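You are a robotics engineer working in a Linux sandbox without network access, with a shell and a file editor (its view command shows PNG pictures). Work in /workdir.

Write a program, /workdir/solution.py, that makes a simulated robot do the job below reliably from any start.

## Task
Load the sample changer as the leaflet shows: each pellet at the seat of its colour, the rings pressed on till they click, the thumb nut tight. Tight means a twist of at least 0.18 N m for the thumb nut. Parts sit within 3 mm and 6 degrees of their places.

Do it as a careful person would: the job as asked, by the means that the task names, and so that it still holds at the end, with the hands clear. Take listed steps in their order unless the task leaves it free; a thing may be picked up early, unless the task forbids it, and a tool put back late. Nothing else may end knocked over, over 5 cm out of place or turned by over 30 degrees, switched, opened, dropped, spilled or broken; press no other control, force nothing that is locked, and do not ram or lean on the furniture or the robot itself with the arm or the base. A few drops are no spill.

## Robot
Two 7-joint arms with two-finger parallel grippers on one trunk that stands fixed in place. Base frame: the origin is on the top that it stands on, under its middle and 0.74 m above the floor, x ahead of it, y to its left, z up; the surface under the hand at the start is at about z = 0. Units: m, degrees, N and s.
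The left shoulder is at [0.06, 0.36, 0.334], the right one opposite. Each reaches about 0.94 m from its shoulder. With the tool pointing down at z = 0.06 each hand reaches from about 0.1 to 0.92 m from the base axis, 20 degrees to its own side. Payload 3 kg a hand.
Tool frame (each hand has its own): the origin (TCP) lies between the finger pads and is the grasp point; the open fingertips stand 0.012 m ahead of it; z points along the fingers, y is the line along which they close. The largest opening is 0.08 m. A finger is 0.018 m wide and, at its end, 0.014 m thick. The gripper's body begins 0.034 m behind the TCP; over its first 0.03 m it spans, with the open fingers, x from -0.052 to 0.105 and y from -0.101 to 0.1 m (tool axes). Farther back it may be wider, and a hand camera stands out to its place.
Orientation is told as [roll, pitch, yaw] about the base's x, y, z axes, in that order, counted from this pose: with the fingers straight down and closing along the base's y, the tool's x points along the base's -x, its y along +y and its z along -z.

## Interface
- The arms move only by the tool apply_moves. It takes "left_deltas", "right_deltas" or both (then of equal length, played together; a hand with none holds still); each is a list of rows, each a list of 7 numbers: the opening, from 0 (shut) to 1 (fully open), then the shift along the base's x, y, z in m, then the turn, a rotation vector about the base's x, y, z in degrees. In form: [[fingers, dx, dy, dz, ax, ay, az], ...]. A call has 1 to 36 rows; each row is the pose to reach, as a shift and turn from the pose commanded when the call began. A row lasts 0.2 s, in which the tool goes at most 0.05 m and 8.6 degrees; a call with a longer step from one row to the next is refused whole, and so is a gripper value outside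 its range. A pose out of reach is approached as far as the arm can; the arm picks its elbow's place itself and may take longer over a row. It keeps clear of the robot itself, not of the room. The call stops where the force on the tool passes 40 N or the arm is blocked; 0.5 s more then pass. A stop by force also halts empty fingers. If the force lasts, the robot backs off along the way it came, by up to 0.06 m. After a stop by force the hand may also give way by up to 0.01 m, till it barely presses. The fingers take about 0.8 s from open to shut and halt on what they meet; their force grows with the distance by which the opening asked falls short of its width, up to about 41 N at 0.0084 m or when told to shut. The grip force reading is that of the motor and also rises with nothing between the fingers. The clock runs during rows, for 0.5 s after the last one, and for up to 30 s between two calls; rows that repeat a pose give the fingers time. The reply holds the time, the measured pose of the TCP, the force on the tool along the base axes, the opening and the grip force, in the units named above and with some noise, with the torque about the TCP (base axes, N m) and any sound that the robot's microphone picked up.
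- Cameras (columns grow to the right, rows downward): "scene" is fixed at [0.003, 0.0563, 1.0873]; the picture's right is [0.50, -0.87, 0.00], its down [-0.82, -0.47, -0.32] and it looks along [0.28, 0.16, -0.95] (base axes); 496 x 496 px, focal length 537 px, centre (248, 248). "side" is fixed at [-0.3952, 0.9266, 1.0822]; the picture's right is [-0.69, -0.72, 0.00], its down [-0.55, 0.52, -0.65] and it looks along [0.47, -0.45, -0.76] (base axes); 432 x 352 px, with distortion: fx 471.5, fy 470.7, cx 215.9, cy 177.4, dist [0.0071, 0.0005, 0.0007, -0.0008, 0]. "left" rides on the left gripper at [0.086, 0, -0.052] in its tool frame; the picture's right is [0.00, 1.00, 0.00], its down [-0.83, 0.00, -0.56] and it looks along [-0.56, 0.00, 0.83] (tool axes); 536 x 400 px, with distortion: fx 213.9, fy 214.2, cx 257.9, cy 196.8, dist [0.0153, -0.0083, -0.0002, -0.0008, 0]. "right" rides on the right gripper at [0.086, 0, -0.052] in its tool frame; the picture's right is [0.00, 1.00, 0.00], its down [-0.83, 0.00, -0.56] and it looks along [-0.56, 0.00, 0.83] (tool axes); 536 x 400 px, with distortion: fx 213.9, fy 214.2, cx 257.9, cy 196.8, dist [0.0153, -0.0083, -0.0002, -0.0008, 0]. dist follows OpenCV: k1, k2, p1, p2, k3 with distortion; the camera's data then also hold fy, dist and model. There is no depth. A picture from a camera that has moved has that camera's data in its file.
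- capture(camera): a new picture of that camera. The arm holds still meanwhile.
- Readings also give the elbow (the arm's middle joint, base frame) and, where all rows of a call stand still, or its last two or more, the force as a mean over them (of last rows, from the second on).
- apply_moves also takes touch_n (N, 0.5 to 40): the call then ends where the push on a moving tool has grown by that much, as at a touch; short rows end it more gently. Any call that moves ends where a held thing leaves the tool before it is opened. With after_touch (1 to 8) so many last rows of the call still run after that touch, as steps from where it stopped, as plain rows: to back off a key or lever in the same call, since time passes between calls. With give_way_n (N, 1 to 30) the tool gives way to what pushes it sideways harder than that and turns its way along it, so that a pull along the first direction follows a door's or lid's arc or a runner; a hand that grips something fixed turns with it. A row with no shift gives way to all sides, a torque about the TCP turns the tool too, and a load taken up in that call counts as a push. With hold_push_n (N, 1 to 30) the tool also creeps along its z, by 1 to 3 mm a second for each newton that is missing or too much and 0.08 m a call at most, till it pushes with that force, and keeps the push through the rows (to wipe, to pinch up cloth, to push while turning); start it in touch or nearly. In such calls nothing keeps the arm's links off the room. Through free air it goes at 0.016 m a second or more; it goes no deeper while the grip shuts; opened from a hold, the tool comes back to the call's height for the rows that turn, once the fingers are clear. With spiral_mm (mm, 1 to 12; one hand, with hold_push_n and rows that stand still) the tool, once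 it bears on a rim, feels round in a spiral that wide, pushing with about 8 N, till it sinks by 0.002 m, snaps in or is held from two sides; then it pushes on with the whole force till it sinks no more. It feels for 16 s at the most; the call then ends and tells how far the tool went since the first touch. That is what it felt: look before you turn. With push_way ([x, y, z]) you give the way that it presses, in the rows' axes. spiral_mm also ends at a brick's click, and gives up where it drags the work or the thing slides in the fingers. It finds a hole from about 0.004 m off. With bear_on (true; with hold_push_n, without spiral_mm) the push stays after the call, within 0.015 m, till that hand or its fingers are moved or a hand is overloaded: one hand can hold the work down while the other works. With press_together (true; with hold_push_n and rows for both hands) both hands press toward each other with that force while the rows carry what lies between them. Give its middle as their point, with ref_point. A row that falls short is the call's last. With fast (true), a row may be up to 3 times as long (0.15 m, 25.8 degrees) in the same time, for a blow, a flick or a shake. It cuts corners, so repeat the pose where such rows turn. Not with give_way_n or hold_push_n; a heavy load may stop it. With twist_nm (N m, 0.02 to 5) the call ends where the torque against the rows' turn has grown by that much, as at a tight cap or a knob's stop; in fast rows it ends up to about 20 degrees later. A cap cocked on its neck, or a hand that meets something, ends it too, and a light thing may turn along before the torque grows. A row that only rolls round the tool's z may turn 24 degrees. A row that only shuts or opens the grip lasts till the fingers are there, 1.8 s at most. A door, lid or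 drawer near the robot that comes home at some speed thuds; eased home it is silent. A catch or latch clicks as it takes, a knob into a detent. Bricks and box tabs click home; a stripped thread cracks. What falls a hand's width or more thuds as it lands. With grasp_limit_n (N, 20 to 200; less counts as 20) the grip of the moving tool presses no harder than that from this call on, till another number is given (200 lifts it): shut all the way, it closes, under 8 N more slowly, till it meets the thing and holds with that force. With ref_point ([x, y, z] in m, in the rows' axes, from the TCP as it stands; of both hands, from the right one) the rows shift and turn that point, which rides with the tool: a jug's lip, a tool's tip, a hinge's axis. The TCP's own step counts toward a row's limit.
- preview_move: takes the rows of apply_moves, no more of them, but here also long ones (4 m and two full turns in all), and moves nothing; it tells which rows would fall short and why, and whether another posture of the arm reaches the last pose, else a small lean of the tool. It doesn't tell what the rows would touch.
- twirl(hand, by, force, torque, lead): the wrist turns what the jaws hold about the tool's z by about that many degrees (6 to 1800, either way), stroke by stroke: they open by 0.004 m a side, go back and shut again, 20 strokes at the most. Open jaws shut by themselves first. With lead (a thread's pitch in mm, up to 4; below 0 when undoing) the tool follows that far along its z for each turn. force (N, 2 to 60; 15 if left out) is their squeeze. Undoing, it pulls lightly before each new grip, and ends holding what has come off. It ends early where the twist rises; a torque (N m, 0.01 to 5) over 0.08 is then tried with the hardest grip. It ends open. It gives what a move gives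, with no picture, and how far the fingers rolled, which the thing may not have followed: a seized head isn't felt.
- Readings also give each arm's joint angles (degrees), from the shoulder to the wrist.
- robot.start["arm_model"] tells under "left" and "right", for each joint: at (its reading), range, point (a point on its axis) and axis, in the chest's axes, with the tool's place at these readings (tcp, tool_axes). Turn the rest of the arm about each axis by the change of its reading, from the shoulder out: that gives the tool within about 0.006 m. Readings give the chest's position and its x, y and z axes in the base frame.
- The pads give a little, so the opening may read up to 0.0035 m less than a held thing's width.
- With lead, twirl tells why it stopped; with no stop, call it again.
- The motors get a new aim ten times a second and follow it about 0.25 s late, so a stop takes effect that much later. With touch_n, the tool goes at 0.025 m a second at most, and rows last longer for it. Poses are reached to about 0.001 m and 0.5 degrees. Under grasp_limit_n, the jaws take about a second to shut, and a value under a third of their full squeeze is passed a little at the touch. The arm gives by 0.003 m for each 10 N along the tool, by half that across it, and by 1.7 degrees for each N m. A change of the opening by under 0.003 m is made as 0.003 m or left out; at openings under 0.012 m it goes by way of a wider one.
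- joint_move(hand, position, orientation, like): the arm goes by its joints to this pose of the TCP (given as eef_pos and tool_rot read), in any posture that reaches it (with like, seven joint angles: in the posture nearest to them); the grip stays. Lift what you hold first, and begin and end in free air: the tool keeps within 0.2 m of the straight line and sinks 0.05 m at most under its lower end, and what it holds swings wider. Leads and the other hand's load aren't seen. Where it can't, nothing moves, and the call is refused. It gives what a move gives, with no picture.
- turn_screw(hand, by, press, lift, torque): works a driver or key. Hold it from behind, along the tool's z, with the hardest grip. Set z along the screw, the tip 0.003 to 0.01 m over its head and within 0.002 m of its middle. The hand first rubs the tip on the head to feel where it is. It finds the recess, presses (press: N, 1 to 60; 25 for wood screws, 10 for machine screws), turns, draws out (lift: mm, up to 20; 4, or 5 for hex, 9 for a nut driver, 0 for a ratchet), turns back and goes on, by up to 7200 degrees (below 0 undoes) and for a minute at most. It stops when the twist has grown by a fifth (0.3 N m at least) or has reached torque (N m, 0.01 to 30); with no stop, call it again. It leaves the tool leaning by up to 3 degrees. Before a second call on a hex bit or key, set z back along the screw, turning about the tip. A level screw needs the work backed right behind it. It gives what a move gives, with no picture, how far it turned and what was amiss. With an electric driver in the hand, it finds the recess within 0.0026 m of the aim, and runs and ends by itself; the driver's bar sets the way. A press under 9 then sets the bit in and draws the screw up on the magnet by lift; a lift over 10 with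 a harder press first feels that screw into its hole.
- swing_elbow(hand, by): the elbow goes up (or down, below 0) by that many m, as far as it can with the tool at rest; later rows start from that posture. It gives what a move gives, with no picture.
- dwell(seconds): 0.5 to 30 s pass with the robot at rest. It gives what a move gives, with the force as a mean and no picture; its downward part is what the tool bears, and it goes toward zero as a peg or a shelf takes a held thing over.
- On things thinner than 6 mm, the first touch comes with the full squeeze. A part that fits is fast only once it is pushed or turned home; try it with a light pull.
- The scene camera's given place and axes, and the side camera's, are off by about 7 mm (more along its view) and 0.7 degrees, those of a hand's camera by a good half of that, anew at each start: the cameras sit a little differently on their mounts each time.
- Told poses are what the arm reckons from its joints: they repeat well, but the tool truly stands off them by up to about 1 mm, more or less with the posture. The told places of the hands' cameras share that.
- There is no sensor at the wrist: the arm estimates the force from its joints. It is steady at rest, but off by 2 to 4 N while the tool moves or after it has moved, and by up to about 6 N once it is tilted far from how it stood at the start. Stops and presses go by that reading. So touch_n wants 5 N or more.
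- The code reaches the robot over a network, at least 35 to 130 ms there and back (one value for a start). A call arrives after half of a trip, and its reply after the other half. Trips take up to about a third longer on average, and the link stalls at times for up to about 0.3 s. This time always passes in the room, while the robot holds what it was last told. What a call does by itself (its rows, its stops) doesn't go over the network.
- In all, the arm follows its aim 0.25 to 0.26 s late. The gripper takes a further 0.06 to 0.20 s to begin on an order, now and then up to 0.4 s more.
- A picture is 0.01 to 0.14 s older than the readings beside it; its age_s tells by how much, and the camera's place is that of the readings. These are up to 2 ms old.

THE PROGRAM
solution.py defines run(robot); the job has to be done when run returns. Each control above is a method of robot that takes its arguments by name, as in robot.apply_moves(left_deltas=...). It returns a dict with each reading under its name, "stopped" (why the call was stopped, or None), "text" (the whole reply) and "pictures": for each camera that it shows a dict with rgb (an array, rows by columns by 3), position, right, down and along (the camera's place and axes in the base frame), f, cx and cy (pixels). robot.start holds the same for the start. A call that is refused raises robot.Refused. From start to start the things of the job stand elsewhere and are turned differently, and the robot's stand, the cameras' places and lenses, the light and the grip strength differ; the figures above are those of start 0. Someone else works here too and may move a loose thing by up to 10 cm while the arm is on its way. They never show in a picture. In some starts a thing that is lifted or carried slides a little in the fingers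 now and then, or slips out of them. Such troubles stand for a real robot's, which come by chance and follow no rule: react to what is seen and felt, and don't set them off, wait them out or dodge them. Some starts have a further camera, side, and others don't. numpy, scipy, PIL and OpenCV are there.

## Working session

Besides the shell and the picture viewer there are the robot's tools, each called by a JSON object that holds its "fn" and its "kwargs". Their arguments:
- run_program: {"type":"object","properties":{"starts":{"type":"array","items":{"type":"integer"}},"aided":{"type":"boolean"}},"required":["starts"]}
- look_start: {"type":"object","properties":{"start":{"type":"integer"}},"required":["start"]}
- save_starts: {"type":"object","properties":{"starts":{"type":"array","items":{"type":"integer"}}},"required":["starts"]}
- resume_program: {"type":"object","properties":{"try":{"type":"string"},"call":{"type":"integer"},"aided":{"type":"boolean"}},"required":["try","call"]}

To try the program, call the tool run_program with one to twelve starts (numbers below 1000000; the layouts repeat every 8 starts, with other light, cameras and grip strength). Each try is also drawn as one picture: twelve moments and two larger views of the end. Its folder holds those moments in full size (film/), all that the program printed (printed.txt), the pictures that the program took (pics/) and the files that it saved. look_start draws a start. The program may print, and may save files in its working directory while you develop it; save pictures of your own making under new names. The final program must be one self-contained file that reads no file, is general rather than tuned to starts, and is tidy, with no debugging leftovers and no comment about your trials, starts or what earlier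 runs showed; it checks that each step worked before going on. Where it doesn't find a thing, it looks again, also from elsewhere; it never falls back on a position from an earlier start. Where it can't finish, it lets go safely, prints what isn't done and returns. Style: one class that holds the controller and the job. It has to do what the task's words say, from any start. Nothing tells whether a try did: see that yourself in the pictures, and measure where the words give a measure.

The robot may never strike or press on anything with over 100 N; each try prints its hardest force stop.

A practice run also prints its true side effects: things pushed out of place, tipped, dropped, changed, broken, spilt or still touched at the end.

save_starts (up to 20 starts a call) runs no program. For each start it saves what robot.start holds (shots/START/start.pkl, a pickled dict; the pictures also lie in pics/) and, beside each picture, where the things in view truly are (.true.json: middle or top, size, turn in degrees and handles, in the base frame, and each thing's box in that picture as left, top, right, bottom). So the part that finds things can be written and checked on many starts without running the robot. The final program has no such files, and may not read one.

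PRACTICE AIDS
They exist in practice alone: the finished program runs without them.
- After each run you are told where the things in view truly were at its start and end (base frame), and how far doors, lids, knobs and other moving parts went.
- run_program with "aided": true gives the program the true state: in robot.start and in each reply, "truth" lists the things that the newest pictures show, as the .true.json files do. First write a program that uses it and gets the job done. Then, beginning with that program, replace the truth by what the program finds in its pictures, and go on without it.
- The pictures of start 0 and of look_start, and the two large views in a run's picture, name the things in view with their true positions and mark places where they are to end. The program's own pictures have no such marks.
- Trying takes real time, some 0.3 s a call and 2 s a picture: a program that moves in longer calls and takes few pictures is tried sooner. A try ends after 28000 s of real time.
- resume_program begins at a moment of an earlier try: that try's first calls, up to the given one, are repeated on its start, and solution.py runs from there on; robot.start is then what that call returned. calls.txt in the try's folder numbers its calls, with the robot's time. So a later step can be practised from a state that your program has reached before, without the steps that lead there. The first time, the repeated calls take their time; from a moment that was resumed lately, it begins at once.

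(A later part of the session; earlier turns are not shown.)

{"fn": "run_program", "kwargs": {"starts": [48,1,2,3,12,29,14,15]}}

```text
start 48: the program ran to its end; ended at 26 s after 20 calls; force stops 0; side effects: none; picture: runs/009_start48/film.png
truly, at the start (base frame, m): sample changer middle [0.237, 0.25, 0.046], turned -103.0 degrees; sample cup middle [0.214, 0.411, 0.01], turned -94.0 degrees; blue pellet middle [0.404, 0.387, 0.012], turned -91.0 degrees; sample cup middle [0.136, 0.476, 0.01], turned -80.0 degrees; red pellet middle [0.397, 0.558, 0.012], turned -91.0 degrees; sample cup middle [0.295, 0.576, 0.01], turned -92.0 degrees; green pellet middle [0.395, 0.33, 0.012], turned -91.0 degrees; sample cup middle [0.336, 0.642, 0.01], turned -117.0 degrees; yellow pellet middle [0.405, 0.501, 0.012], turned -91.0 degrees; sample cup middle [0.243, 0.707, 0.01], turned -108.0 degrees; purple pellet middle [0.396, 0.444, 0.012], turned -91.0 degrees; white spacer middle [0.416, 0.149, 0.017], turned -103.0 degrees; dust cover middle [0.425, -0.055, 0.009], turned -74.0 degrees; snap ring middle [0.088, 0.202, 0.008], turned 167.0 degrees; snap ring middle [0.26, -0.012, 0.008], turned -179.0 degrees; snap ring middle [0.085, 0.046, 0.008], turned 169.0 degrees
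truly, at the end (base frame, m): sample changer middle [0.237, 0.25, 0.046], turned -103.0 degrees; sample cup middle [0.214, 0.411, 0.01], turned -94.0 degrees; blue pellet middle [0.404, 0.387, 0.012], turned -91.0 degrees; sample cup middle [0.136, 0.476, 0.01], turned -80.0 degrees; red pellet middle [0.397, 0.558, 0.012], turned -91.0 degrees; sample cup middle [0.295, 0.576, 0.01], turned -92.0 degrees; green pellet middle [0.395, 0.33, 0.012], turned -91.0 degrees; sample cup middle [0.336, 0.642, 0.01], turned -117.0 degrees; yellow pellet middle [0.405, 0.501, 0.012], turned -91.0 degrees; sample cup middle [0.243, 0.707, 0.01], turned -108.0 degrees; purple pellet middle [0.396, 0.444, 0.012], turned -91.0 degrees; white spacer middle [0.416, 0.149, 0.017], turned -103.0 degrees; dust cover middle [0.425, -0.055, 0.009], turned -74.0 degrees; snap ring middle [0.088, 0.202, 0.008], turned 167.0 degrees; snap ring middle [0.26, -0.012, 0.008], turned -179.0 degrees; snap ring middle [0.085, 0.046, 0.008], turned 169.0 degrees
5559675] real 1.39
  t 8.8 [0.4319, 0.5429, 0.3795] [-0.3, 0.1, 36.5] F [-0.1, 0.2, 0.1] T [-0.08, -0.01, -0.1] w 0.08 0.0 q [-25.5, -25.3, -0.7, 137.4, 0.0, 67.9, 10.3]   {}
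DT 2.9 dq 90 err [ 1.5  0.1 -1.4 -0.1 -0.3  0.   0.3] [ 0.6  0.1 -0.2]
JM left [0.4313332493357806, 0.5428254817456268, 0.379694662270879] [0.0025522982480823205, 0.022186632903337996, -53.519464856077356] real 1.26
  t 11.7 [0.4316, 0.543, 0.3796] [-0.1, -0.1, -53.4] F [0.7, -0.6, -1.4] T [0.02, 0.04, -0.06] w 0.08 0.2 q [-26.2, -25.3, -0.1, 137.5, 0.1, 67.9, -79.7]   {}
DT 2.9 dq 90 err [ 0.8  0.1 -0.8  0.  -0.2  0.   0.3] [ 0.3  0.2 -0.1]
JM left [0.4313332493357806, 0.5428254817456268, 0.379694662270879] [-0.022186632925360154, 0.0025522980567274285, -143.51946584440324] real 1.38
  t 14.6 [0.4314, 0.5429, 0.3796] [0.1, 0.0, -143.5] F [-0.2, -1.0, -1.1] T [0.13, 0.02, -0.13] w 0.08 0.0 q [-23.9, -25.4, -2.1, 137.5, -0.8, 67.8, -168.9]   {}
DT 2.9 dq 90 err [ 3.1  0.  -2.8  0.  -1.1 -0.1  1.1] [ 0.1  0.1 -0.1]
JM right [0.5586744933123015, 0.042923788818663045, 0.38056484040859617] [0.047059537469375065, -0.004388151848061496, -60.30740856592435] real 1.15
  t 16.8 [0.5584, 0.0431, 0.3805] [0.0, -0.1, -60.4] F [-0.3, 0.8, 1.0] T [-0.04, 0.09, -0.01] w 0.08 0.2 q [35.7, 15.0, 3.7, 91.6, -1.1, 73.5, 100.0]   {}
DT 2.2 dq 60 err [ 0.6  0.  -0.7  0.   0.1  0.1  0. ] [-0.3  0.2 -0.1]
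JM right [0.5586744933123015, 0.0429237888186631, 0.38056484040859617] [-0.004388153328199408, -0.047059537331351715, 29.692595038258084] real 1.28
  t 19.7 [0.5583, 0.0429, 0.381] [0.1, -0.1, 29.6] F [-1.0, 0.5, 0.3] T [-0.07, -0.13, -0.07] w 0.08 0.1 q [31.8, 15.1, 8.1, 91.6, -2.1, 73.4, 10.7]   {}
DT 2.9 dq 90 err [-3.3  0.1  3.7  0.  -0.9  0.   0.7] [-0.4 -0.   0.4]
JM right [0.5586744933123015, 0.042923788818663045, 0.38056484040859617] [-0.047059537469375065, 0.004388151848061496, 119.69259143407567] real 1.28
  t 22.6 [0.5587, 0.0428, 0.3803] [0.1, 0.1, 119.6] F [-1.6, 0.1, 1.5] T [0.03, -0.11, 0.02] w 0.08 0.1 q [34.0, 15.1, 5.7, 91.5, -1.7, 73.6, -79.6]   {}
DT 2.9 dq 91 err [-1.1  0.1  1.3 -0.1 -0.5  0.2  0.4] [ 0.  -0.1 -0.3]
JM right [0.5586744933123015, 0.042923788818663045, 0.38056484040859617] [0.004388153328202589, 0.047059537331351715, -150.3074049617419] real 1.23
  t 25.5 [0.5588, 0.0431, 0.3804] [0.0, 0.2, -150.2] F [-1.1, 0.9, 1.2] T [-0.21, -0.18, -0.01] w 0.08 0.0 q [33.2, 15.0, 6.6, 91.8, -1.9, 73.1, -169.7]   {}
DT 2.9 dq 90 err [-1.9  0.   2.2  0.2 -0.7 -0.3  0.3] [ 0.1  0.2 -0.2]

start 1: the program ran to its end; ended at 26 s after 20 calls; force stops 0; side effects: none; picture: runs/009_start1/film.png
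truly, at the start (base frame, m): sample changer middle [0.3, -0.263, 0.046], turned -59.0 degrees; sample cup middle [0.135, -0.211, 0.01], turned -50.0 degrees; blue pellet middle [0.262, 0.008, 0.012], turned -43.0 degrees; sample cup middle [0.136, -0.039, 0.01], turned -31.0 degrees; red pellet middle [0.131, 0.118, 0.012], turned -43.0 degrees; sample cup middle [0.076, -0.122, 0.01], turned -68.0 degrees; green pellet middle [0.298, -0.037, 0.012], turned -43.0 degrees; sample cup middle [0.024, -0.193, 0.01], turned -48.0 degrees; yellow pellet middle [0.178, 0.085, 0.012], turned -43.0 degrees; sample cup middle [-0.055, -0.071, 0.01], turned -56.0 degrees; purple pellet middle [0.214, 0.04, 0.012], turned -43.0 degrees; white spacer middle [0.457, -0.324, 0.017], turned -50.0 degrees; dust cover middle [0.601, -0.368, 0.009], turned -36.0 degrees; snap ring middle [0.332, -0.446, 0.008], turned -132.0 degrees; snap ring middle [0.433, -0.453, 0.008], turned -155.0 degrees; snap ring middle [0.467, -0.554, 0.008], turned -157.0 degrees
truly, at the end (base frame, m): sample changer middle [0.3, -0.263, 0.046], turned -59.0 degrees; sample cup middle [0.135, -0.211, 0.01], turned -50.0 degrees; blue pellet middle [0.262, 0.008, 0.012], turned -43.0 degrees; sample cup middle [0.136, -0.039, 0.01], turned -31.0 degrees; red pellet middle [0.131, 0.118, 0.012], turned -43.0 degrees; sample cup middle [0.076, -0.122, 0.01], turned -68.0 degrees; green pellet middle [0.298, -0.037, 0.012], turned -43.0 degrees; sample cup middle [0.024, -0.193, 0.01], turned -48.0 degrees; yellow pellet middle [0.178, 0.085, 0.012], turned -43.0 degrees; sample cup middle [-0.055, -0.071, 0.01], turned -56.0 degrees; purple pellet middle [0.214, 0.04, 0.012], turned -43.0 degrees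; white spacer middle [0.457, -0.324, 0.017], turned -50.0 degrees; dust cover middle [0.601, -0.368, 0.009], turned -36.0 degrees; snap ring middle [0.332, -0.446, 0.008], turned -132.0 degrees; snap ring middle [0.433, -0.453, 0.008], turned -155.0 degrees; snap ring middle [0.467, -0.554, 0.008], turned -157.0 degrees
.024186526929025] real 1.31
  t 6.9 [0.609, -0.0089, 0.3799] [-0.1, 0.0, -24.2] F [0.1, -2.4, -2.1] T [0.36, -0.05, 0.0] w 0.08 0.0 q [33.4, 19.0, 0.5, 85.9, -0.1, 75.1, 9.7]   {}
DT 2.9 dq 90 err [-0.1  0.   0.   0.   0.1  0.  -0.3] [ 0.2 -0.2 -0.2]
JM left [0.6088430631995276, -0.008748351611682859, 0.3801183808332507] [0.00601500566473878, 0.02990343376633372, -114.02418338761721] real 2.01
  t 9.9 [0.6089, -0.009, 0.3801] [0.0, 0.1, -114.2] F [1.1, -1.6, -0.7] T [0.21, 0.22, -0.04] w 0.08 0.0 q [30.8, 19.1, 3.7, 85.8, -1.4, 75.2, -79.5]   {}
DT 3.0 dq 90 err [-2.7  0.1  3.2 -0.1 -1.2  0.1  0.5] [ 0.1 -0.3 -0. ]
JM left [0.6088430631995276, -0.008748351611682859, 0.3801183808332506] [-0.029903433931111896, 0.00601500484551695, 155.97581347307099] real 1.35
  t 12.8 [0.609, -0.0092, 0.3804] [-0.1, 0.2, 156.1] F [-0.1, -0.1, -1.9] T [0.01, 0.09, -0.1] w 0.08 0.0 q [31.6, 18.9, 2.9, 86.0, -1.1, 74.9, -169.4]   {}
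DT 2.9 dq 90 err [-1.9 -0.1  2.4  0.1 -0.9 -0.2  0.6] [ 0.2 -0.5  0.3]
JM right [0.3882106964385625, -0.5639824183115048, 0.38059754746369073] [-0.08852557200528088, -0.07542125509157259, -131.97734128105395] real 1.96
  t 16.7 [0.3878, -0.5637, 0.3803] [-0.1, -0.3, -131.8] F [0.1, 0.4, 1.5] T [-0.3, -0.1, 0.05] w 0.08 0.1 q [-33.7, -30.5, 1.8, 141.5, 0.6, 69.2, 99.3]   {}
DT 3.9 dq 132 err [-1.5  0.   1.5  0.   0.5  0.1 -0.7] [-0.4  0.3 -0.3]
JM right [0.3882106964385626, -0.5639824183115048, 0.38059754746369073] [-0.07542134511506732, 0.08852549530776957, -41.97745781168132] real 1.37
  t 19.6 [0.3878, -0.564, 0.3803] [-0.1, 0.2, -41.9] F [0.7, 1.2, 0.8] T [-0.22, 0.04, 0.07] w 0.08 0.0 q [-31.1, -30.4, -0.7, 141.4, -0.4, 69.3, 10.3]   {}
DT 2.9 dq 89 err [ 1.1  0.1 -1.  -0.1 -0.5  0.2  0.3] [-0.4 -0.  -0.3]
JM right [0.38821069643856254, -0.5639824183115048, 0.38059754746369073] [0.08852557200528088, 0.07542125509157259, 48.02265871894606] real 1.46
  t 22.5 [0.3877, -0.5638, 0.3807] [0.1, 0.3, 48.2] F [0.1, 1.2, -0.7] T [-0.18, -0.14, 0.08] w 0.08 0.0 q [-32.4, -30.5, 0.5, 141.5, 0.0, 69.3, -80.1]   {}
DT 2.9 dq 90 err [-0.2  0.   0.2  0.  -0.1  0.2 -0.1] [-0.5  0.2  0.1]
JM right [0.3882106964385626, -0.5639824183115048, 0.38059754746369073] [0.07542134511506096, -0.08852549530776957, 138.0225421883187] real 1.65
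  t 25.4 [0.388, -0.5635, 0.3802] [0.2, -0.1, 138.0] F [-0.6, 0.3, -0.7] T [-0.23, -0.11, 0.16] w 0.08 0.1 q [-28.7, -30.6, -2.7, 141.5, -1.6, 69.2, -168.4]   {}
DT 2.9 dq 90 err [ 3.5 -0.1 -3.   0.  -1.7  0.1  1.6] [-0.2  0.5 -0.4]

start 2: the program ran to its end; ended at 27 s after 20 calls; force stops 0; side effects: none; picture: runs/009_start2/film.png
truly, at the start (base frame, m): sample changer middle [0.345, 0.223, 0.046], turned -144.0 degrees; sample cup middle [0.279, 0.385, 0.01], turned -133.0 degrees; blue pellet middle [0.555, 0.409, 0.012], turned -142.0 degrees; sample cup middle [0.351, 0.442, 0.01], turned -100.0 degrees; red pellet middle [0.685, 0.52, 0.012], turned -142.0 degrees; sample cup middle [0.458, 0.541, 0.01], turned -124.0 degrees; green pellet middle [0.505, 0.38, 0.012], turned -142.0 degrees; sample cup middle [0.469, 0.46, 0.01], turned -114.0 degrees; yellow pellet middle [0.645, 0.479, 0.012], turned -142.0 degrees; sample cup middle [0.548, 0.665, 0.01], turned -141.0 degrees; purple pellet middle [0.595, 0.45, 0.012], turned -142.0 degrees; white spacer middle [0.283, 0.095, 0.017], turned -148.0 degrees; dust cover middle [0.176, -0.028, 0.009], turned -135.0 degrees; snap ring middle [0.148, 0.212, 0.008], turned 163.0 degrees; snap ring middle [0.228, 0.133, 0.008], turned 149.0 degrees; snap ring middle [0.096, 0.124, 0.008], turned 114.0 degrees
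truly, at the end (base frame, m): sample changer middle [0.345, 0.223, 0.046], turned -144.0 degrees; sample cup middle [0.279, 0.385, 0.01], turned -133.0 degrees; blue pellet middle [0.555, 0.409, 0.012], turned -142.0 degrees; sample cup middle [0.351, 0.442, 0.01], turned -100.0 degrees; red pellet middle [0.685, 0.52, 0.012], turned -142.0 degrees; sample cup middle [0.458, 0.541, 0.01], turned -124.0 degrees; green pellet middle [0.505, 0.38, 0.012], turned -142.0 degrees; sample cup middle [0.469, 0.46, 0.01], turned -114.0 degrees; yellow pellet middle [0.645, 0.479, 0.012], turned -142.0 degrees; sample cup middle [0.548, 0.665, 0.01], turned -141.0 degrees; purple pellet middle [0.595, 0.45, 0.012], turned -142.0 degrees; white spacer middle [0.283, 0.095, 0.017], turned -148.0 degrees; dust cover middle [0.176, -0.028, 0.009], turned -135.0 degrees; snap ring middle [0.148, 0.212, 0.008], turned 163.0 degrees; snap ring middle [0.228, 0.133, 0.008], turned 149.0 degrees; snap ring middle [0.096, 0.124, 0.008], turned 114.0 degrees
.53134785320421] real 1.49
  t 9.2 [0.3892, 0.5115, 0.38] [-0.1, 0.0, 35.4] F [0.7, -0.3, -0.8] T [0.33, 0.16, -0.13] w 0.0801 0.1 q [-26.0, -35.2, 1.1, 145.0, 0.8, 70.2, 10.0]   {}
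DT 3.0 dq 90 err [ 0.5  0.  -0.5  0.  -0.2  0.   0. ] [-0.4  0.6 -0.3]
JM left [0.38958319083456794, 0.5109329083300034, 0.3803254807669461] [-0.010964805530637355, -0.01697133845266434, -54.468648898957525] real 1.71
  t 12.2 [0.3893, 0.5112, 0.3808] [-0.2, 0.0, -54.6] F [0.9, -0.9, -0.5] T [0.12, 0.21, -0.15] w 0.0801 0.1 q [-27.9, -35.2, 2.7, 144.8, 1.7, 70.5, -80.8]   {}
DT 3.0 dq 90 err [-1.4  0.   1.1 -0.2  0.7  0.3 -0.8] [-0.3  0.3  0.5]
JM left [0.389583190834568, 0.5109329083300034, 0.3803254807669462] [0.016971338763442697, -0.010964805049616624, -144.46865214679576] real 1.59
  t 15.2 [0.3895, 0.5109, 0.3803] [-0.1, 0.1, -144.6] F [1.1, -0.5, 0.1] T [0.09, 0.18, -0.03] w 0.0801 0.0 q [-23.4, -35.3, -1.0, 145.0, -0.7, 70.2, -168.6]   {}
DT 3.0 dq 89 err [ 3.1 -0.1 -2.6  0.  -1.7  0.   1.4] [-0.1 -0.  -0. ]
JM right [0.5495360718123037, 0.10537196038815227, 0.37990986852008907] [0.08834834104693304, 0.01661321180924561, -55.30936246897712] real 1.37
  t 17.4 [0.5496, 0.1052, 0.3799] [0.0, -0.1, -55.2] F [1.1, 0.3, -1.2] T [0.06, -0.01, 0.08] w 0.0801 0.0 q [40.8, 22.0, 3.5, 81.5, -1.5, 76.5, 99.6]   {}
DT 2.2 dq 55 err [ 1.4  0.  -1.7 -0.1  0.5  0.1 -0.4] [ 0.1 -0.2 -0. ]
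JM right [0.5495360718123037, 0.10537196038815227, 0.37990986852008896] [0.016613231559634612, -0.08834833733304068, 34.69061191393803] real 1.52
  t 20.4 [0.5494, 0.1054, 0.38] [0.2, 0.0, 34.7] F [1.9, 0.5, 0.1] T [0.03, 0.16, 0.11] w 0.0801 0.2 q [38.3, 22.0, 6.6, 81.6, -2.4, 76.5, 10.3]   {}
DT 3.0 dq 90 err [-1.1  0.   1.4  0.  -0.4  0.1  0.3] [-0.1  0.   0.1]
JM right [0.5495360718123037, 0.10537196038815227, 0.37990986852008896] [-0.08834834104693622, -0.01661321180924561, 124.69063753102287] real 2.0
  t 23.4 [0.5496, 0.1052, 0.3796] [0.0, 0.0, 124.7] F [0.6, -0.1, -0.7] T [0.02, 0.03, 0.06] w 0.0801 0.1 q [37.7, 22.1, 7.3, 81.5, -2.8, 76.6, -79.6]   {}
DT 3.0 dq 90 err [-1.7  0.1  2.1 -0.1 -0.8  0.2  0.4] [ 0.1 -0.2 -0.3]
JM right [0.5495360718123037, 0.10537196038815227, 0.37990986852008907] [-0.016613231559637794, 0.08834833733304068, -145.30938808606197] real 1.88
  t 26.4 [0.5497, 0.1053, 0.3798] [0.0, 0.2, -145.2] F [0.9, 1.3, -1.0] T [-0.08, 0.12, -0.02] w 0.0801 0.0 q [37.7, 22.0, 7.4, 81.7, -2.9, 76.3, -169.6]   {}
DT 3.0 dq 90 err [-1.7  0.   2.2  0.1 -0.9 -0.1  0.4] [ 0.2 -0.1 -0.1]

start 3: the program ran to its end; ended at 26 s after 20 calls; force stops 0; side effects: none; picture: runs/009_start3/film.png
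truly, at the start (base frame, m): sample changer middle [0.348, 0.215, 0.046], turned -120.0 degrees; sample cup middle [0.28, 0.397, 0.01], turned -170.0 degrees; blue pellet middle [0.537, 0.409, 0.012], turned -142.0 degrees; sample cup middle [0.368, 0.418, 0.01], turned -110.0 degrees; red pellet middle [0.667, 0.52, 0.012], turned -142.0 degrees; sample cup middle [0.427, 0.513, 0.01], turned -105.0 degrees; green pellet middle [0.487, 0.38, 0.012], turned -142.0 degrees; sample cup middle [0.479, 0.578, 0.01], turned -146.0 degrees; yellow pellet middle [0.627, 0.478, 0.012], turned -142.0 degrees; sample cup middle [0.557, 0.664, 0.01], turned -112.0 degrees; purple pellet middle [0.577, 0.45, 0.012], turned -142.0 degrees; white spacer middle [0.301, 0.054, 0.017], turned -119.0 degrees; dust cover middle [0.244, -0.068, 0.009], turned -134.0 degrees; snap ring middle [0.202, 0.324, 0.008], turned 155.0 degrees; snap ring middle [0.186, 0.132, 0.008], turned 100.0 degrees; snap ring middle [0.008, 0.15, 0.008], turned 147.0 degrees
truly, at the end (base frame, m): sample changer middle [0.348, 0.215, 0.046], turned -120.0 degrees; sample cup middle [0.28, 0.397, 0.01], turned -170.0 degrees; blue pellet middle [0.537, 0.409, 0.012], turned -142.0 degrees; sample cup middle [0.368, 0.418, 0.01], turned -110.0 degrees; red pellet middle [0.667, 0.52, 0.012], turned -142.0 degrees; sample cup middle [0.427, 0.513, 0.01], turned -105.0 degrees; green pellet middle [0.487, 0.38, 0.012], turned -142.0 degrees; sample cup middle [0.479, 0.578, 0.01], turned -146.0 degrees; yellow pellet middle [0.627, 0.478, 0.012], turned -142.0 degrees; sample cup middle [0.557, 0.664, 0.01], turned -112.0 degrees; purple pellet middle [0.577, 0.45, 0.012], turned -142.0 degrees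; white spacer middle [0.301, 0.054, 0.017], turned -119.0 degrees; dust cover middle [0.244, -0.068, 0.009], turned -134.0 degrees; snap ring middle [0.202, 0.324, 0.008], turned 155.0 degrees; snap ring middle [0.186, 0.132, 0.008], turned 100.0 degrees; snap ring middle [0.008, 0.15, 0.008], turned 147.0 degrees
0678, 37.680179660550216] real 1.35
  t 8.8 [0.4154, 0.5448, 0.3799] [0.1, 0.1, 37.5] F [-0.3, 1.4, -1.3] T [-0.01, 0.15, 0.06] w 0.08 0.1 q [-26.9, -27.8, -0.5, 139.4, -0.3, 68.5, 10.4]   {}
DT 3.0 dq 90 err [ 1.2  0.1 -1.1 -0.1 -0.6  0.1  0.4] [-0.2  0.4 -0.2]
JM left [0.4155718897848058, 0.5443962810096771, 0.3801091789176001] [-0.000694654602282901, 0.00197370074371567, -52.31982036337895] real 1.4
  t 11.7 [0.4155, 0.5443, 0.3796] [0.0, 0.1, -52.3] F [-0.9, 0.6, -0.5] T [-0.01, -0.15, 0.13] w 0.08 0.1 q [-26.8, -27.8, -0.5, 139.5, -0.4, 68.4, -79.4]   {}
DT 2.9 dq 90 err [ 1.3  0.1 -1.1  0.  -0.7  0.   0.6] [-0.1 -0.1 -0.5]
JM left [0.4155718897848058, 0.544396281009677, 0.3801091789176001] [-0.0019737007438556144, -0.00069465460187579, -142.31982033944976] real 1.59
  t 14.6 [0.4157, 0.544, 0.3799] [0.0, 0.2, -142.5] F [0.4, 0.9, -1.1] T [-0.2, 0.12, 0.17] w 0.08 0.1 q [-25.1, -28.0, -2.0, 139.6, -1.0, 68.2, -168.9]   {}
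DT 2.9 dq 91 err [ 3.  -0.1 -2.6  0.1 -1.3 -0.2  1.1] [ 0.1 -0.4 -0.2]
JM right [0.5526708035756707, 0.08760277148140633, 0.38027660709074074] [0.0778418252441802, -0.06959841817740488, -56.74970937618639] real 1.14
  t 16.7 [0.5526, 0.0876, 0.3807] [0.0, -0.1, -56.8] F [0.7, 1.9, -0.8] T [-0.29, -0.08, -0.04] w 0.08 0.2 q [40.2, 19.9, 2.5, 84.5, -1.0, 75.7, 99.7]   {}
DT 2.1 dq 57 err [ 1.7  0.  -2.1 -0.1  0.7  0.2 -0.3] [-0.1 -0.   0.4]
JM right [0.5526708035756707, 0.08760277148140633, 0.38027660709074085] [-0.0695984824092092, -0.07784176781446915, 33.25038517999125] real 1.31
  t 19.6 [0.5525, 0.0876, 0.3802] [0.1, 0.1, 33.2] F [0.4, -0.6, 1.0] T [0.07, -0.07, 0.08] w 0.08 0.0 q [38.2, 20.0, 5.0, 84.5, -1.7, 75.7, 10.0]   {}
DT 2.9 dq 90 err [-0.3  0.1  0.4 -0.1  0.   0.2  0. ] [-0.2 -0.  -0.1]
JM right [0.5526708035756707, 0.08760277148140638, 0.38027660709074085] [-0.0778418252441802, 0.0695984181774176, 123.25029062381361] real 1.52
  t 22.5 [0.5526, 0.0881, 0.3801] [-0.1, -0.1, 123.1] F [-0.7, 0.0, 1.3] T [-0.02, -0.21, 0.1] w 0.08 0.0 q [36.4, 20.0, 7.2, 84.6, -2.5, 75.4, -79.4]   {}
DT 2.9 dq 90 err [-2.1  0.1  2.6  0.  -0.8 -0.1  0.6] [-0.1  0.5 -0.2]
JM right [0.5526708035756707, 0.08760277148140638, 0.38027660709074085] [0.06959848240920284, 0.07784176781448188, -146.74961482000876] real 1.79
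  t 25.4 [0.5527, 0.0878, 0.3801] [-0.1, 0.0, -146.6] F [-0.8, 0.5, -1.0] T [-0.15, -0.11, -0.12] w 0.08 0.1 q [35.9, 20.1, 7.8, 84.5, -2.6, 75.6, -169.6]   {}
DT 2.9 dq 91 err [-2.6  0.2  3.2 -0.1 -0.9  0.1  0.4] [ 0.   0.2 -0.2]

start 12: the program ran to its end; ended at 26 s after 20 calls; force stops 0; side effects: none; picture: runs/009_start12/film.png
truly, at the start (base frame, m): sample changer middle [0.348, 0.238, 0.046], turned -139.0 degrees; sample cup middle [0.324, 0.447, 0.01], turned -103.0 degrees; blue pellet middle [0.55, 0.386, 0.012], turned -129.0 degrees; sample cup middle [0.435, 0.411, 0.01], turned -136.0 degrees; red pellet middle [0.652, 0.523, 0.012], turned -129.0 degrees; sample cup middle [0.418, 0.55, 0.01], turned -113.0 degrees; green pellet middle [0.508, 0.346, 0.012], turned -129.0 degrees; sample cup middle [0.5, 0.589, 0.01], turned -120.0 degrees; yellow pellet middle [0.622, 0.474, 0.012], turned -129.0 degrees; sample cup middle [0.604, 0.604, 0.01], turned -123.0 degrees; purple pellet middle [0.58, 0.435, 0.012], turned -129.0 degrees; white spacer middle [0.264, 0.087, 0.017], turned -128.0 degrees; dust cover middle [0.18, -0.031, 0.009], turned -138.0 degrees; snap ring middle [0.134, 0.221, 0.008], turned 154.0 degrees; snap ring middle [0.228, 0.156, 0.008], turned 127.0 degrees; snap ring middle [0.042, 0.201, 0.008], turned 149.0 degrees
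truly, at the end (base frame, m): sample changer middle [0.348, 0.238, 0.046], turned -139.0 degrees; sample cup middle [0.324, 0.447, 0.01], turned -103.0 degrees; blue pellet middle [0.55, 0.386, 0.012], turned -129.0 degrees; sample cup middle [0.435, 0.411, 0.01], turned -136.0 degrees; red pellet middle [0.652, 0.523, 0.012], turned -129.0 degrees; sample cup middle [0.418, 0.55, 0.01], turned -113.0 degrees; green pellet middle [0.508, 0.346, 0.012], turned -129.0 degrees; sample cup middle [0.5, 0.589, 0.01], turned -120.0 degrees; yellow pellet middle [0.622, 0.474, 0.012], turned -129.0 degrees; sample cup middle [0.604, 0.604, 0.01], turned -123.0 degrees; purple pellet middle [0.58, 0.435, 0.012], turned -129.0 degrees; white spacer middle [0.264, 0.087, 0.017], turned -128.0 degrees; dust cover middle [0.18, -0.031, 0.009], turned -138.0 degrees; snap ring middle [0.134, 0.221, 0.008], turned 154.0 degrees; snap ring middle [0.228, 0.156, 0.008], turned 127.0 degrees; snap ring middle [0.042, 0.201, 0.008], turned 149.0 degrees
0296375, 27.47226925400273] real 1.88
  t 8.4 [0.4573, 0.4906, 0.3795] [0.1, 0.3, 27.5] F [-0.7, 0.0, 0.8] T [-0.01, -0.08, 0.08] w 0.08 0.0 q [-14.3, -24.4, -3.5, 136.6, -1.6, 68.1, 10.7]   {}
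DT 2.9 dq 90 err [ 1.6  0.  -1.4  0.  -0.7  0.1  0.7] [-0.3 -0.3 -0.2]
JM left [0.4575504720804886, 0.49088561238760375, 0.37971404096645883] [-0.21451368762662334, 0.00314739789054668, -62.527742529816045] real 1.45
  t 11.4 [0.4572, 0.4905, 0.38] [-0.3, 0.2, -62.7] F [-0.4, -0.5, -0.4] T [0.0, 0.0, 0.06] w 0.08 0.0 q [-16.1, -24.4, -1.8, 136.6, -1.0, 68.1, -80.1]   {}
DT 3.0 dq 91 err [-0.2  0.   0.3  0.  -0.1  0.1 -0.1] [-0.4 -0.4  0.3]
JM left [0.4575504720804886, 0.49088561238760375, 0.37971404096645894] [-0.0031474199497162287, -0.21451368730296375, -152.52773074599727] real 1.89
  t 14.3 [0.4574, 0.4905, 0.3796] [-0.1, -0.2, -152.6] F [-0.6, 0.3, -0.5] T [-0.14, -0.13, 0.07] w 0.08 0.0 q [-13.8, -24.4, -3.9, 136.6, -1.8, 68.0, -169.2]   {}
DT 2.9 dq 90 err [ 2.1  0.  -1.8  0.  -0.9  0.   0.8] [-0.2 -0.4 -0.1]
JM right [0.5518969581975752, 0.09341031205499789, 0.3792899278716753] [-0.12065249130271542, -0.028788283234070653, -56.27855798995699] real 1.42
  t 16.5 [0.5515, 0.0938, 0.3794] [-0.1, -0.1, -56.3] F [0.5, 0.2, 0.9] T [0.09, 0.05, 0.07] w 0.08 0.0 q [40.3, 20.7, 3.0, 83.5, -1.1, 75.9, 99.7]   {}
DT 2.2 dq 56 err [ 1.6 -0.1 -1.9  0.1  0.7 -0.1 -0.3] [-0.4  0.4  0.1]
JM right [0.5518969581975752, 0.09341031205499778, 0.3792899278716753] [-0.028788347062447057, 0.12065247607296965, 33.721381388072075] real 1.78
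  t 19.5 [0.5519, 0.0935, 0.3794] [0.1, 0.2, 33.8] F [1.3, -0.4, 0.2] T [0.16, 0.07, 0.03] w 0.08 0.1 q [38.1, 20.8, 5.5, 83.4, -1.8, 76.0, 9.9]   {}
DT 3.0 dq 90 err [-0.6  0.   0.6  0.   0.   0.  -0.1] [0.  0.1 0.1]
JM right [0.5518969581975752, 0.09341031205499778, 0.3792899278716752] [0.12065249130271224, 0.028788283234070653, 123.721442010043] real 1.64
  t 22.4 [0.5519, 0.0932, 0.3796] [0.3, 0.1, 123.9] F [0.7, -1.3, 0.9] T [0.24, -0.03, -0.06] w 0.08 0.0 q [38.6, 20.9, 5.0, 83.2, -1.9, 76.3, -80.1]   {}
DT 2.9 dq 90 err [-0.1  0.1  0.1 -0.2 -0.1  0.3 -0.1] [ 0.  -0.2  0.3]
JM right [0.5518969581975751, 0.09341031205499778, 0.3792899278716752] [0.028788347062447057, -0.12065247607295693, -146.27861861192793] real 2.1
  t 25.4 [0.5526, 0.0933, 0.3796] [0.0, -0.1, -146.0] F [1.5, 0.5, 0.5] T [0.07, -0.05, -0.17] w 0.08 0.2 q [35.5, 21.0, 8.7, 83.3, -3.2, 76.1, -169.6]   {}
DT 3.0 dq 90 err [-3.2  0.2  3.8 -0.1 -1.4  0.1  0.4] [ 0.7 -0.1  0.3]

start 29: the program ran to its end; ended at 26 s after 20 calls; force stops 0; side effects: none; picture: runs/009_start29/film.png
truly, at the start (base frame, m): sample changer middle [0.335, -0.251, 0.046], turned -47.0 degrees; sample cup middle [0.149, -0.243, 0.01], turned -61.0 degrees; blue pellet middle [0.206, 0.034, 0.012], turned -27.0 degrees; sample cup middle [0.099, -0.168, 0.01], turned -22.0 degrees; red pellet middle [0.05, 0.105, 0.012], turned -27.0 degrees; sample cup middle [0.088, -0.058, 0.01], turned -13.0 degrees; green pellet middle [0.254, 0.001, 0.012], turned -27.0 degrees; sample cup middle [-0.014, -0.136, 0.01], turned -18.0 degrees; yellow pellet middle [0.105, 0.086, 0.012], turned -27.0 degrees; sample cup middle [-0.072, -0.08, 0.01], turned -75.0 degrees; purple pellet middle [0.152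, 0.053, 0.012], turned -27.0 degrees; white spacer middle [0.524, -0.278, 0.017], turned -67.0 degrees; dust cover middle [0.61, -0.383, 0.009], turned -43.0 degrees; snap ring middle [0.463, -0.342, 0.008], turned -148.0 degrees; snap ring middle [0.323, -0.455, 0.008], turned -109.0 degrees; snap ring middle [0.426, -0.489, 0.008], turned -123.0 degrees
truly, at the end (base frame, m): sample changer middle [0.335, -0.251, 0.046], turned -47.0 degrees; sample cup middle [0.149, -0.243, 0.01], turned -61.0 degrees; blue pellet middle [0.206, 0.034, 0.012], turned -27.0 degrees; sample cup middle [0.099, -0.168, 0.01], turned -22.0 degrees; red pellet middle [0.05, 0.105, 0.012], turned -27.0 degrees; sample cup middle [0.088, -0.058, 0.01], turned -13.0 degrees; green pellet middle [0.254, 0.001, 0.012], turned -27.0 degrees; sample cup middle [-0.014, -0.136, 0.01], turned -18.0 degrees; yellow pellet middle [0.105, 0.086, 0.012], turned -27.0 degrees; sample cup middle [-0.072, -0.08, 0.01], turned -75.0 degrees; purple pellet middle [0.152, 0.053, 0.012], turned -27.0 degrees; white spacer middle [0.524, -0.278, 0.017], turned -67.0 degrees; dust cover middle [0.61, -0.383, 0.009], turned -43.0 degrees; snap ring middle [0.463, -0.342, 0.008], turned -148.0 degrees; snap ring middle [0.323, -0.455, 0.008], turned -109.0 degrees; snap ring middle [0.426, -0.489, 0.008], turned -123.0 degrees
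47707661598] real 1.51
  t 6.9 [0.4788, -0.0797, 0.38] [-0.1, 0.0, -46.3] F [1.0, -0.5, -0.7] T [-0.03, 0.41, -0.11] w 0.08 0.1 q [-8.1, 16.3, 60.9, 100.0, -14.7, 72.5, 9.9]   {}
DT 3.1 dq 91 err [-0.1  0.   0.1  0.1  0.2  0.  -0.1] [-0.1  0.3  0. ]
JM left [0.4789180991863419, -0.08004620022636139, 0.3799749371041459] [0.0503939251177484, 0.008965389471837336, -136.35046919119608] real 1.63
  t 9.9 [0.4792, -0.0799, 0.38] [0.0, 0.1, -136.3] F [0.7, -1.1, -0.4] T [0.03, 0.35, -0.34] w 0.08 0.1 q [-7.7, 16.2, 60.4, 99.8, -14.8, 72.6, -80.1]   {}
DT 3.0 dq 90 err [ 0.3 -0.1 -0.4 -0.1  0.1  0.1 -0.1] [0.3 0.1 0. ]
JM left [0.47891809918634193, -0.08004620022636133, 0.3799749371041459] [-0.008965392939596105, 0.05039392450080985, 133.649522923384] real 1.79
  t 12.9 [0.4792, -0.0803, 0.3797] [0.1, 0.1, 133.8] F [0.6, -0.5, -0.3] T [0.02, 0.37, -0.2] w 0.08 0.0 q [-8.0, 16.3, 60.7, 100.0, -14.8, 72.3, -169.9]   {}
DT 3.0 dq 90 err [ 0.   0.  -0.1  0.1  0.1 -0.2  0.1] [ 0.3 -0.3 -0.3]
JM right [0.4170922425850992, -0.4797657385023094, 0.38006741727216803] [0.0999964651612399, -0.012204123567589266, -119.08337098609171] real 1.93
  t 16.7 [0.4171, -0.4798, 0.3804] [0.0, -0.3, -119.2] F [1.1, -0.7, -0.9] T [0.24, 0.12, 0.14] w 0.08 0.1 q [-20.6, -32.4, 1.9, 143.0, 0.8, 69.5, 99.9]   {}
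DT 3.8 dq 119 err [-0.8  0.1  0.8 -0.1  0.2  0.2 -0.1] [ 0.  -0.   0.3]
JM right [0.4170922425850992, -0.4797657385023094, 0.38006741727216803] [-0.012204142154241936, -0.09999646289281741, -29.08334968660933] real 1.73
  t 19.7 [0.4168, -0.4798, 0.3801] [0.1, 0.0, -28.9] F [-0.5, -1.1, -0.5] T [0.15, -0.08, 0.16] w 0.08 0.1 q [-18.8, -32.5, 0.2, 143.0, 0.2, 69.4, 10.2]   {}
DT 3.0 dq 90 err [ 1.   0.  -0.9 -0.1 -0.4  0.1  0.2] [-0.3 -0.   0. ]
JM right [0.41709224258509925, -0.4797657385023094, 0.38006741727216814] [-0.0999964651612399, 0.012204123567589266, 60.91662901390828] real 1.95
  t 22.7 [0.4169, -0.4798, 0.3797] [0.1, 0.0, 60.9] F [0.5, -0.3, -0.6] T [0.03, -0.14, 0.11] w 0.08 0.1 q [-20.5, -32.4, 1.6, 143.0, 1.0, 69.5, -80.3]   {}
DT 3.0 dq 90 err [-0.7  0.1  0.5 -0.1  0.4  0.2 -0.3] [-0.2 -0.  -0.4]
JM right [0.41709224258509925, -0.4797657385023094, 0.38006741727216803] [0.012204142154241936, 0.09999646289281741, 150.91665031339068] real 1.85
  t 25.7 [0.4168, -0.4797, 0.3795] [0.1, 0.1, 151.0] F [0.8, 1.3, 0.6] T [-0.05, -0.14, 0.19] w 0.08 0.1 q [-17.2, -32.6, -1.1, 143.2, -0.8, 69.2, -168.8]   {}
DT 3.0 dq 90 err [ 2.6 -0.1 -2.2  0.1 -1.4 -0.1  1.2] [-0.3  0.1 -0.6]

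start 14: the program ran to its end; ended at 26 s after 20 calls; force stops 0; side effects: none; picture: runs/009_start14/film.png
truly, at the start (base frame, m): sample changer middle [0.296, 0.249, 0.046], turned -131.0 degrees; sample cup middle [0.464, 0.345, 0.01], turned -169.0 degrees; blue pellet middle [0.533, 0.243, 0.012], turned -135.0 degrees; sample cup middle [0.388, 0.384, 0.01], turned -155.0 degrees; red pellet middle [0.647, 0.37, 0.012], turned -135.0 degrees; sample cup middle [0.315, 0.51, 0.01], turned -135.0 degrees; green pellet middle [0.487, 0.208, 0.012], turned -135.0 degrees; sample cup middle [0.409, 0.556, 0.01], turned -150.0 degrees; yellow pellet middle [0.613, 0.324, 0.012], turned -135.0 degrees; sample cup middle [0.503, 0.668, 0.01], turned -112.0 degrees; purple pellet middle [0.567, 0.289, 0.012], turned -135.0 degrees; white spacer middle [0.214, 0.13, 0.017], turned -130.0 degrees; dust cover middle [0.238, -0.098, 0.009], turned -111.0 degrees; snap ring middle [0.182, 0.334, 0.008], turned 119.0 degrees; snap ring middle [0.113, 0.196, 0.008], turned 161.0 degrees; snap ring middle [0.123, 0.099, 0.008], turned 165.0 degrees
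truly, at the end (base frame, m): sample changer middle [0.296, 0.249, 0.046], turned -131.0 degrees; sample cup middle [0.464, 0.345, 0.01], turned -169.0 degrees; blue pellet middle [0.533, 0.243, 0.012], turned -135.0 degrees; sample cup middle [0.388, 0.384, 0.01], turned -155.0 degrees; red pellet middle [0.647, 0.37, 0.012], turned -135.0 degrees; sample cup middle [0.315, 0.51, 0.01], turned -135.0 degrees; green pellet middle [0.487, 0.208, 0.012], turned -135.0 degrees; sample cup middle [0.409, 0.556, 0.01], turned -150.0 degrees; yellow pellet middle [0.613, 0.324, 0.012], turned -135.0 degrees; sample cup middle [0.503, 0.668, 0.01], turned -112.0 degrees; purple pellet middle [0.567, 0.289, 0.012], turned -135.0 degrees; white spacer middle [0.214, 0.13, 0.017], turned -130.0 degrees; dust cover middle [0.238, -0.098, 0.009], turned -111.0 degrees; snap ring middle [0.182, 0.334, 0.008], turned 119.0 degrees; snap ring middle [0.113, 0.196, 0.008], turned 161.0 degrees; snap ring middle [0.123, 0.099, 0.008], turned 165.0 degrees
2247236019646] real 1.88
  t 8.9 [0.4168, 0.5098, 0.3791] [0.1, -0.3, 32.9] F [0.4, 0.4, 2.5] T [0.06, -0.04, -0.06] w 0.0799 0.0 q [-22.6, -30.6, -0.1, 141.9, -0.2, 68.4, 10.2]   {}
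DT 2.9 dq 90 err [ 1.  -0.2 -0.9  0.3 -0.4 -0.4  0.2] [-0.3 -0.1 -0.1]
JM left [0.41710774544237667, 0.5098784667139584, 0.37923432334126006] [0.03590391349668642, 0.21539293870274834, -57.017617790125364] real 1.98
  t 11.8 [0.4171, 0.5095, 0.3795] [0.0, 0.4, -57.1] F [0.4, 0.7, 1.0] T [-0.17, -0.08, -0.18] w 0.0799 0.0 q [-24.8, -30.4, 2.0, 141.5, 0.6, 68.9, -80.5]   {}
DT 2.9 dq 90 err [-1.2  0.   1.2 -0.1  0.4  0.1 -0.5] [-0.  -0.4  0.3]
JM left [0.4171077454423767, 0.5098784667139584, 0.37923432334126006] [-0.2153929809925484, 0.03590365979169863, -147.01775276398035] real 2.06
  t 14.7 [0.4174, 0.5097, 0.3797] [-0.2, 0.2, -147.1] F [0.3, 0.1, 1.4] T [-0.1, 0.0, -0.16] w 0.0799 0.0 q [-20.9, -30.5, -1.4, 141.7, -1.1, 68.6, -168.9]   {}
DT 2.9 dq 90 err [ 2.7 -0.1 -2.2  0.1 -1.3 -0.2  1.1] [ 0.3 -0.2  0.5]
JM right [0.5306411912701896, 0.029452220622013525, 0.3797582775631011] [-0.05825914072903117, -0.01435788886540686, -59.77998106762523] real 1.49
  t 17.0 [0.5308, 0.0291, 0.3798] [0.0, -0.1, -59.7] F [-0.4, 1.3, -1.1] T [-0.03, -0.08, -0.04] w 0.0799 0.1 q [37.7, 9.4, 2.1, 99.4, -0.5, 71.3, 99.6]   {}
DT 2.3 dq 60 err [ 2.9  0.  -3.1  0.   0.4  0.  -0.4] [ 0.2 -0.4  0. ]
JM right [0.5306411912701896, 0.02945222062201358, 0.3797582775631011] [-0.01435789628780371, 0.058259138899805114, 30.220004333069983] real 2.0
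  t 20.0 [0.5306, 0.0292, 0.3796] [0.1, 0.0, 30.2] F [0.1, 1.2, -1.9] T [-0.2, -0.15, -0.13] w 0.0799 0.0 q [31.8, 9.4, 8.3, 99.5, -1.4, 71.2, 10.4]   {}
DT 3.0 dq 90 err [-3.   0.   3.1  0.1 -0.5 -0.1  0.4] [-0.  -0.3 -0.2]
JM right [0.5306411912701897, 0.02945222062201358, 0.3797582775631011] [0.05825914072903117, 0.014357888865419582, 120.2200189323748] real 2.2
  t 22.9 [0.5307, 0.0295, 0.3796] [0.2, 0.0, 120.3] F [-0.4, -0.6, -2.3] T [-0.17, -0.14, -0.09] w 0.0799 0.1 q [31.8, 9.6, 8.4, 99.2, -1.5, 71.5, -79.7]   {}
DT 2.9 dq 90 err [-3.   0.2  3.2 -0.2 -0.6  0.2  0.3] [ 0.1  0.  -0.2]
JM right [0.5306411912701896, 0.029452220622013525, 0.3797582775631011] [0.01435789628780371, -0.058259138899792395, -149.77999566693] real 1.92
  t 25.8 [0.5308, 0.0293, 0.3793] [0.2, 0.1, -150.0] F [-0.7, 0.2, -0.5] T [-0.21, -0.26, -0.12] w 0.0799 0.0 q [31.5, 9.5, 8.8, 99.5, -1.7, 71.1, -169.3]   {}
DT 2.9 dq 90 err [-3.3  0.1  3.6  0.1 -0.8 -0.2  0.7] [ 0.2 -0.2 -0.5]

start 15: the program ran to its end; ended at 27 s after 20 calls; force stops 0; side effects: none; picture: runs/009_start15/film.png
truly, at the start (base frame, m): sample changer middle [0.348, 0.199, 0.046], turned -141.0 degrees; sample cup middle [0.255, 0.374, 0.01], turned -160.0 degrees; blue pellet middle [0.513, 0.342, 0.012], turned -151.0 degrees; sample cup middle [0.41, 0.447, 0.01], turned -167.0 degrees; red pellet middle [0.658, 0.433, 0.012], turned -151.0 degrees; sample cup middle [0.362, 0.541, 0.01], turned -122.0 degrees; green pellet middle [0.46, 0.321, 0.012], turned -151.0 degrees; sample cup middle [0.531, 0.533, 0.01], turned -110.0 degrees; yellow pellet middle [0.613, 0.398, 0.012], turned -151.0 degrees; sample cup middle [0.598, 0.591, 0.01], turned -100.0 degrees; purple pellet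 middle [0.559, 0.377, 0.012], turned -151.0 degrees; white spacer middle [0.218, 0.14, 0.017], turned -150.0 degrees; dust cover middle [0.268, -0.038, 0.009], turned -135.0 degrees; snap ring middle [0.148, 0.251, 0.008], turned 173.0 degrees; snap ring middle [0.16, 0.105, 0.008], turned 113.0 degrees; snap ring middle [0.128, 0.007, 0.008], turned 143.0 degrees
truly, at the end (base frame, m): sample changer middle [0.348, 0.199, 0.046], turned -141.0 degrees; sample cup middle [0.255, 0.374, 0.01], turned -160.0 degrees; blue pellet middle [0.513, 0.342, 0.012], turned -151.0 degrees; sample cup middle [0.41, 0.447, 0.01], turned -167.0 degrees; red pellet middle [0.658, 0.433, 0.012], turned -151.0 degrees; sample cup middle [0.362, 0.541, 0.01], turned -122.0 degrees; green pellet middle [0.46, 0.321, 0.012], turned -151.0 degrees; sample cup middle [0.531, 0.533, 0.01], turned -110.0 degrees; yellow pellet middle [0.613, 0.398, 0.012], turned -151.0 degrees; sample cup middle [0.598, 0.591, 0.01], turned -100.0 degrees; purple pellet middle [0.559, 0.377, 0.012], turned -151.0 degrees; white spacer middle [0.218, 0.14, 0.017], turned -150.0 degrees; dust cover middle [0.268, -0.038, 0.009], turned -135.0 degrees; snap ring middle [0.148, 0.251, 0.008], turned 173.0 degrees; snap ring middle [0.16, 0.105, 0.008], turned 113.0 degrees; snap ring middle [0.128, 0.007, 0.008], turned 143.0 degrees
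9.59033077592075] real 1.25
  t 8.5 [0.4502, 0.4989, 0.3799] [-0.3, -0.1, 29.6] F [-0.8, 1.0, 1.3] T [-0.15, -0.06, -0.01] w 0.08 0.0 q [-17.6, -25.5, -1.9, 137.6, -0.6, 67.7, 10.5]   {}
DT 3.1 dq 90 err [ 1.9 -0.1 -1.8  0.1 -0.6 -0.2  0.5] [ 0.4  0.  -0.2]
JM left [0.44984205531390903, 0.4988788073764923, 0.3801093390050729] [-0.0074816783209878494, -0.04223597524861486, -60.40966370890943] real 1.7
  t 11.6 [0.4497, 0.4993, 0.38] [-0.1, 0.0, -60.7] F [1.0, 1.5, 1.4] T [-0.21, -0.05, -0.18] w 0.08 0.1 q [-20.0, -25.3, 0.3, 137.4, 0.2, 68.0, -80.5]   {}
DT 3.1 dq 90 err [-0.5  0.1  0.4 -0.1  0.2  0.1 -0.5] [-0.1  0.4 -0.1]
JM left [0.44984205531390903, 0.49887880737649226, 0.380109339005073] [0.04223597560870453, -0.007481676288212658, -150.40966922407924] real 1.37
  t 14.6 [0.4496, 0.4989, 0.38] [0.0, 0.1, -150.4] F [0.5, 1.9, 0.6] T [-0.19, 0.04, -0.08] w 0.08 0.0 q [-15.8, -25.5, -3.4, 137.5, -1.5, 67.9, -168.7]   {}
DT 3.0 dq 90 err [ 3.7 -0.1 -3.3  0.  -1.5  0.   1.3] [-0.2  0.  -0.1]
JM right [0.5514015953406579, 0.09481392365296604, 0.38042776173200016] [-0.02208725808325071, -0.012184195833656437, -56.18162644737483] real 1.77
  t 16.9 [0.5512, 0.0952, 0.3802] [0.0, -0.1, -56.4] F [-1.4, -1.7, 1.5] T [0.21, -0.02, -0.16] w 0.08 0.1 q [40.9, 20.8, 2.4, 83.2, -1.0, 76.0, 99.8]   {}
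DT 2.3 dq 56 err [ 2.1  0.  -2.5 -0.1  0.8  0.  -0.2] [-0.2  0.4 -0.2]
JM right [0.5514015953406579, 0.09481392365296609, 0.38042776173200016] [-0.012184196738982245, 0.022087257583843195, 33.81836885567379] real 1.32
  t 20.1 [0.5516, 0.0949, 0.38] [0.1, 0.0, 33.7] F [-0.6, -1.5, 0.5] T [0.14, 0.06, -0.1] w 0.08 0.0 q [38.0, 20.9, 5.8, 83.2, -2.0, 76.0, 10.2]   {}
DT 3.2 dq 90 err [-0.8  0.1  0.9 -0.1 -0.2  0.   0.2] [ 0.2  0.1 -0.4]
JM right [0.5514015953406579, 0.09481392365296604, 0.38042776173200016] [0.022087258083253892, 0.01218419583366916, 123.81837355262513] real 1.97
  t 23.1 [0.5511, 0.0952, 0.3802] [0.0, 0.0, 123.9] F [-2.3, -1.0, 0.6] T [0.14, -0.23, -0.06] w 0.08 0.0 q [37.9, 20.8, 6.1, 83.3, -2.2, 76.0, -79.8]   {}
DT 3.0 dq 90 err [-0.9  0.   1.2  0.  -0.4  0.   0.2] [-0.3  0.4 -0.2]
JM right [0.5514015953406579, 0.09481392365296609, 0.38042776173200005] [0.012184196738982245, -0.022087257583830473, -146.18163114432622] real 1.28
  t 26.1 [0.5516, 0.0951, 0.3798] [0.0, 0.1, -146.3] F [-2.2, 1.5, -0.1] T [-0.1, -0.07, -0.17] w 0.08 0.0 q [36.9, 20.8, 7.3, 83.4, -2.6, 75.8, -169.4]   {}
DT 3.0 dq 90 err [-1.9  0.   2.4  0.1 -0.8 -0.2  0.6] [ 0.2  0.3 -0.6]
```

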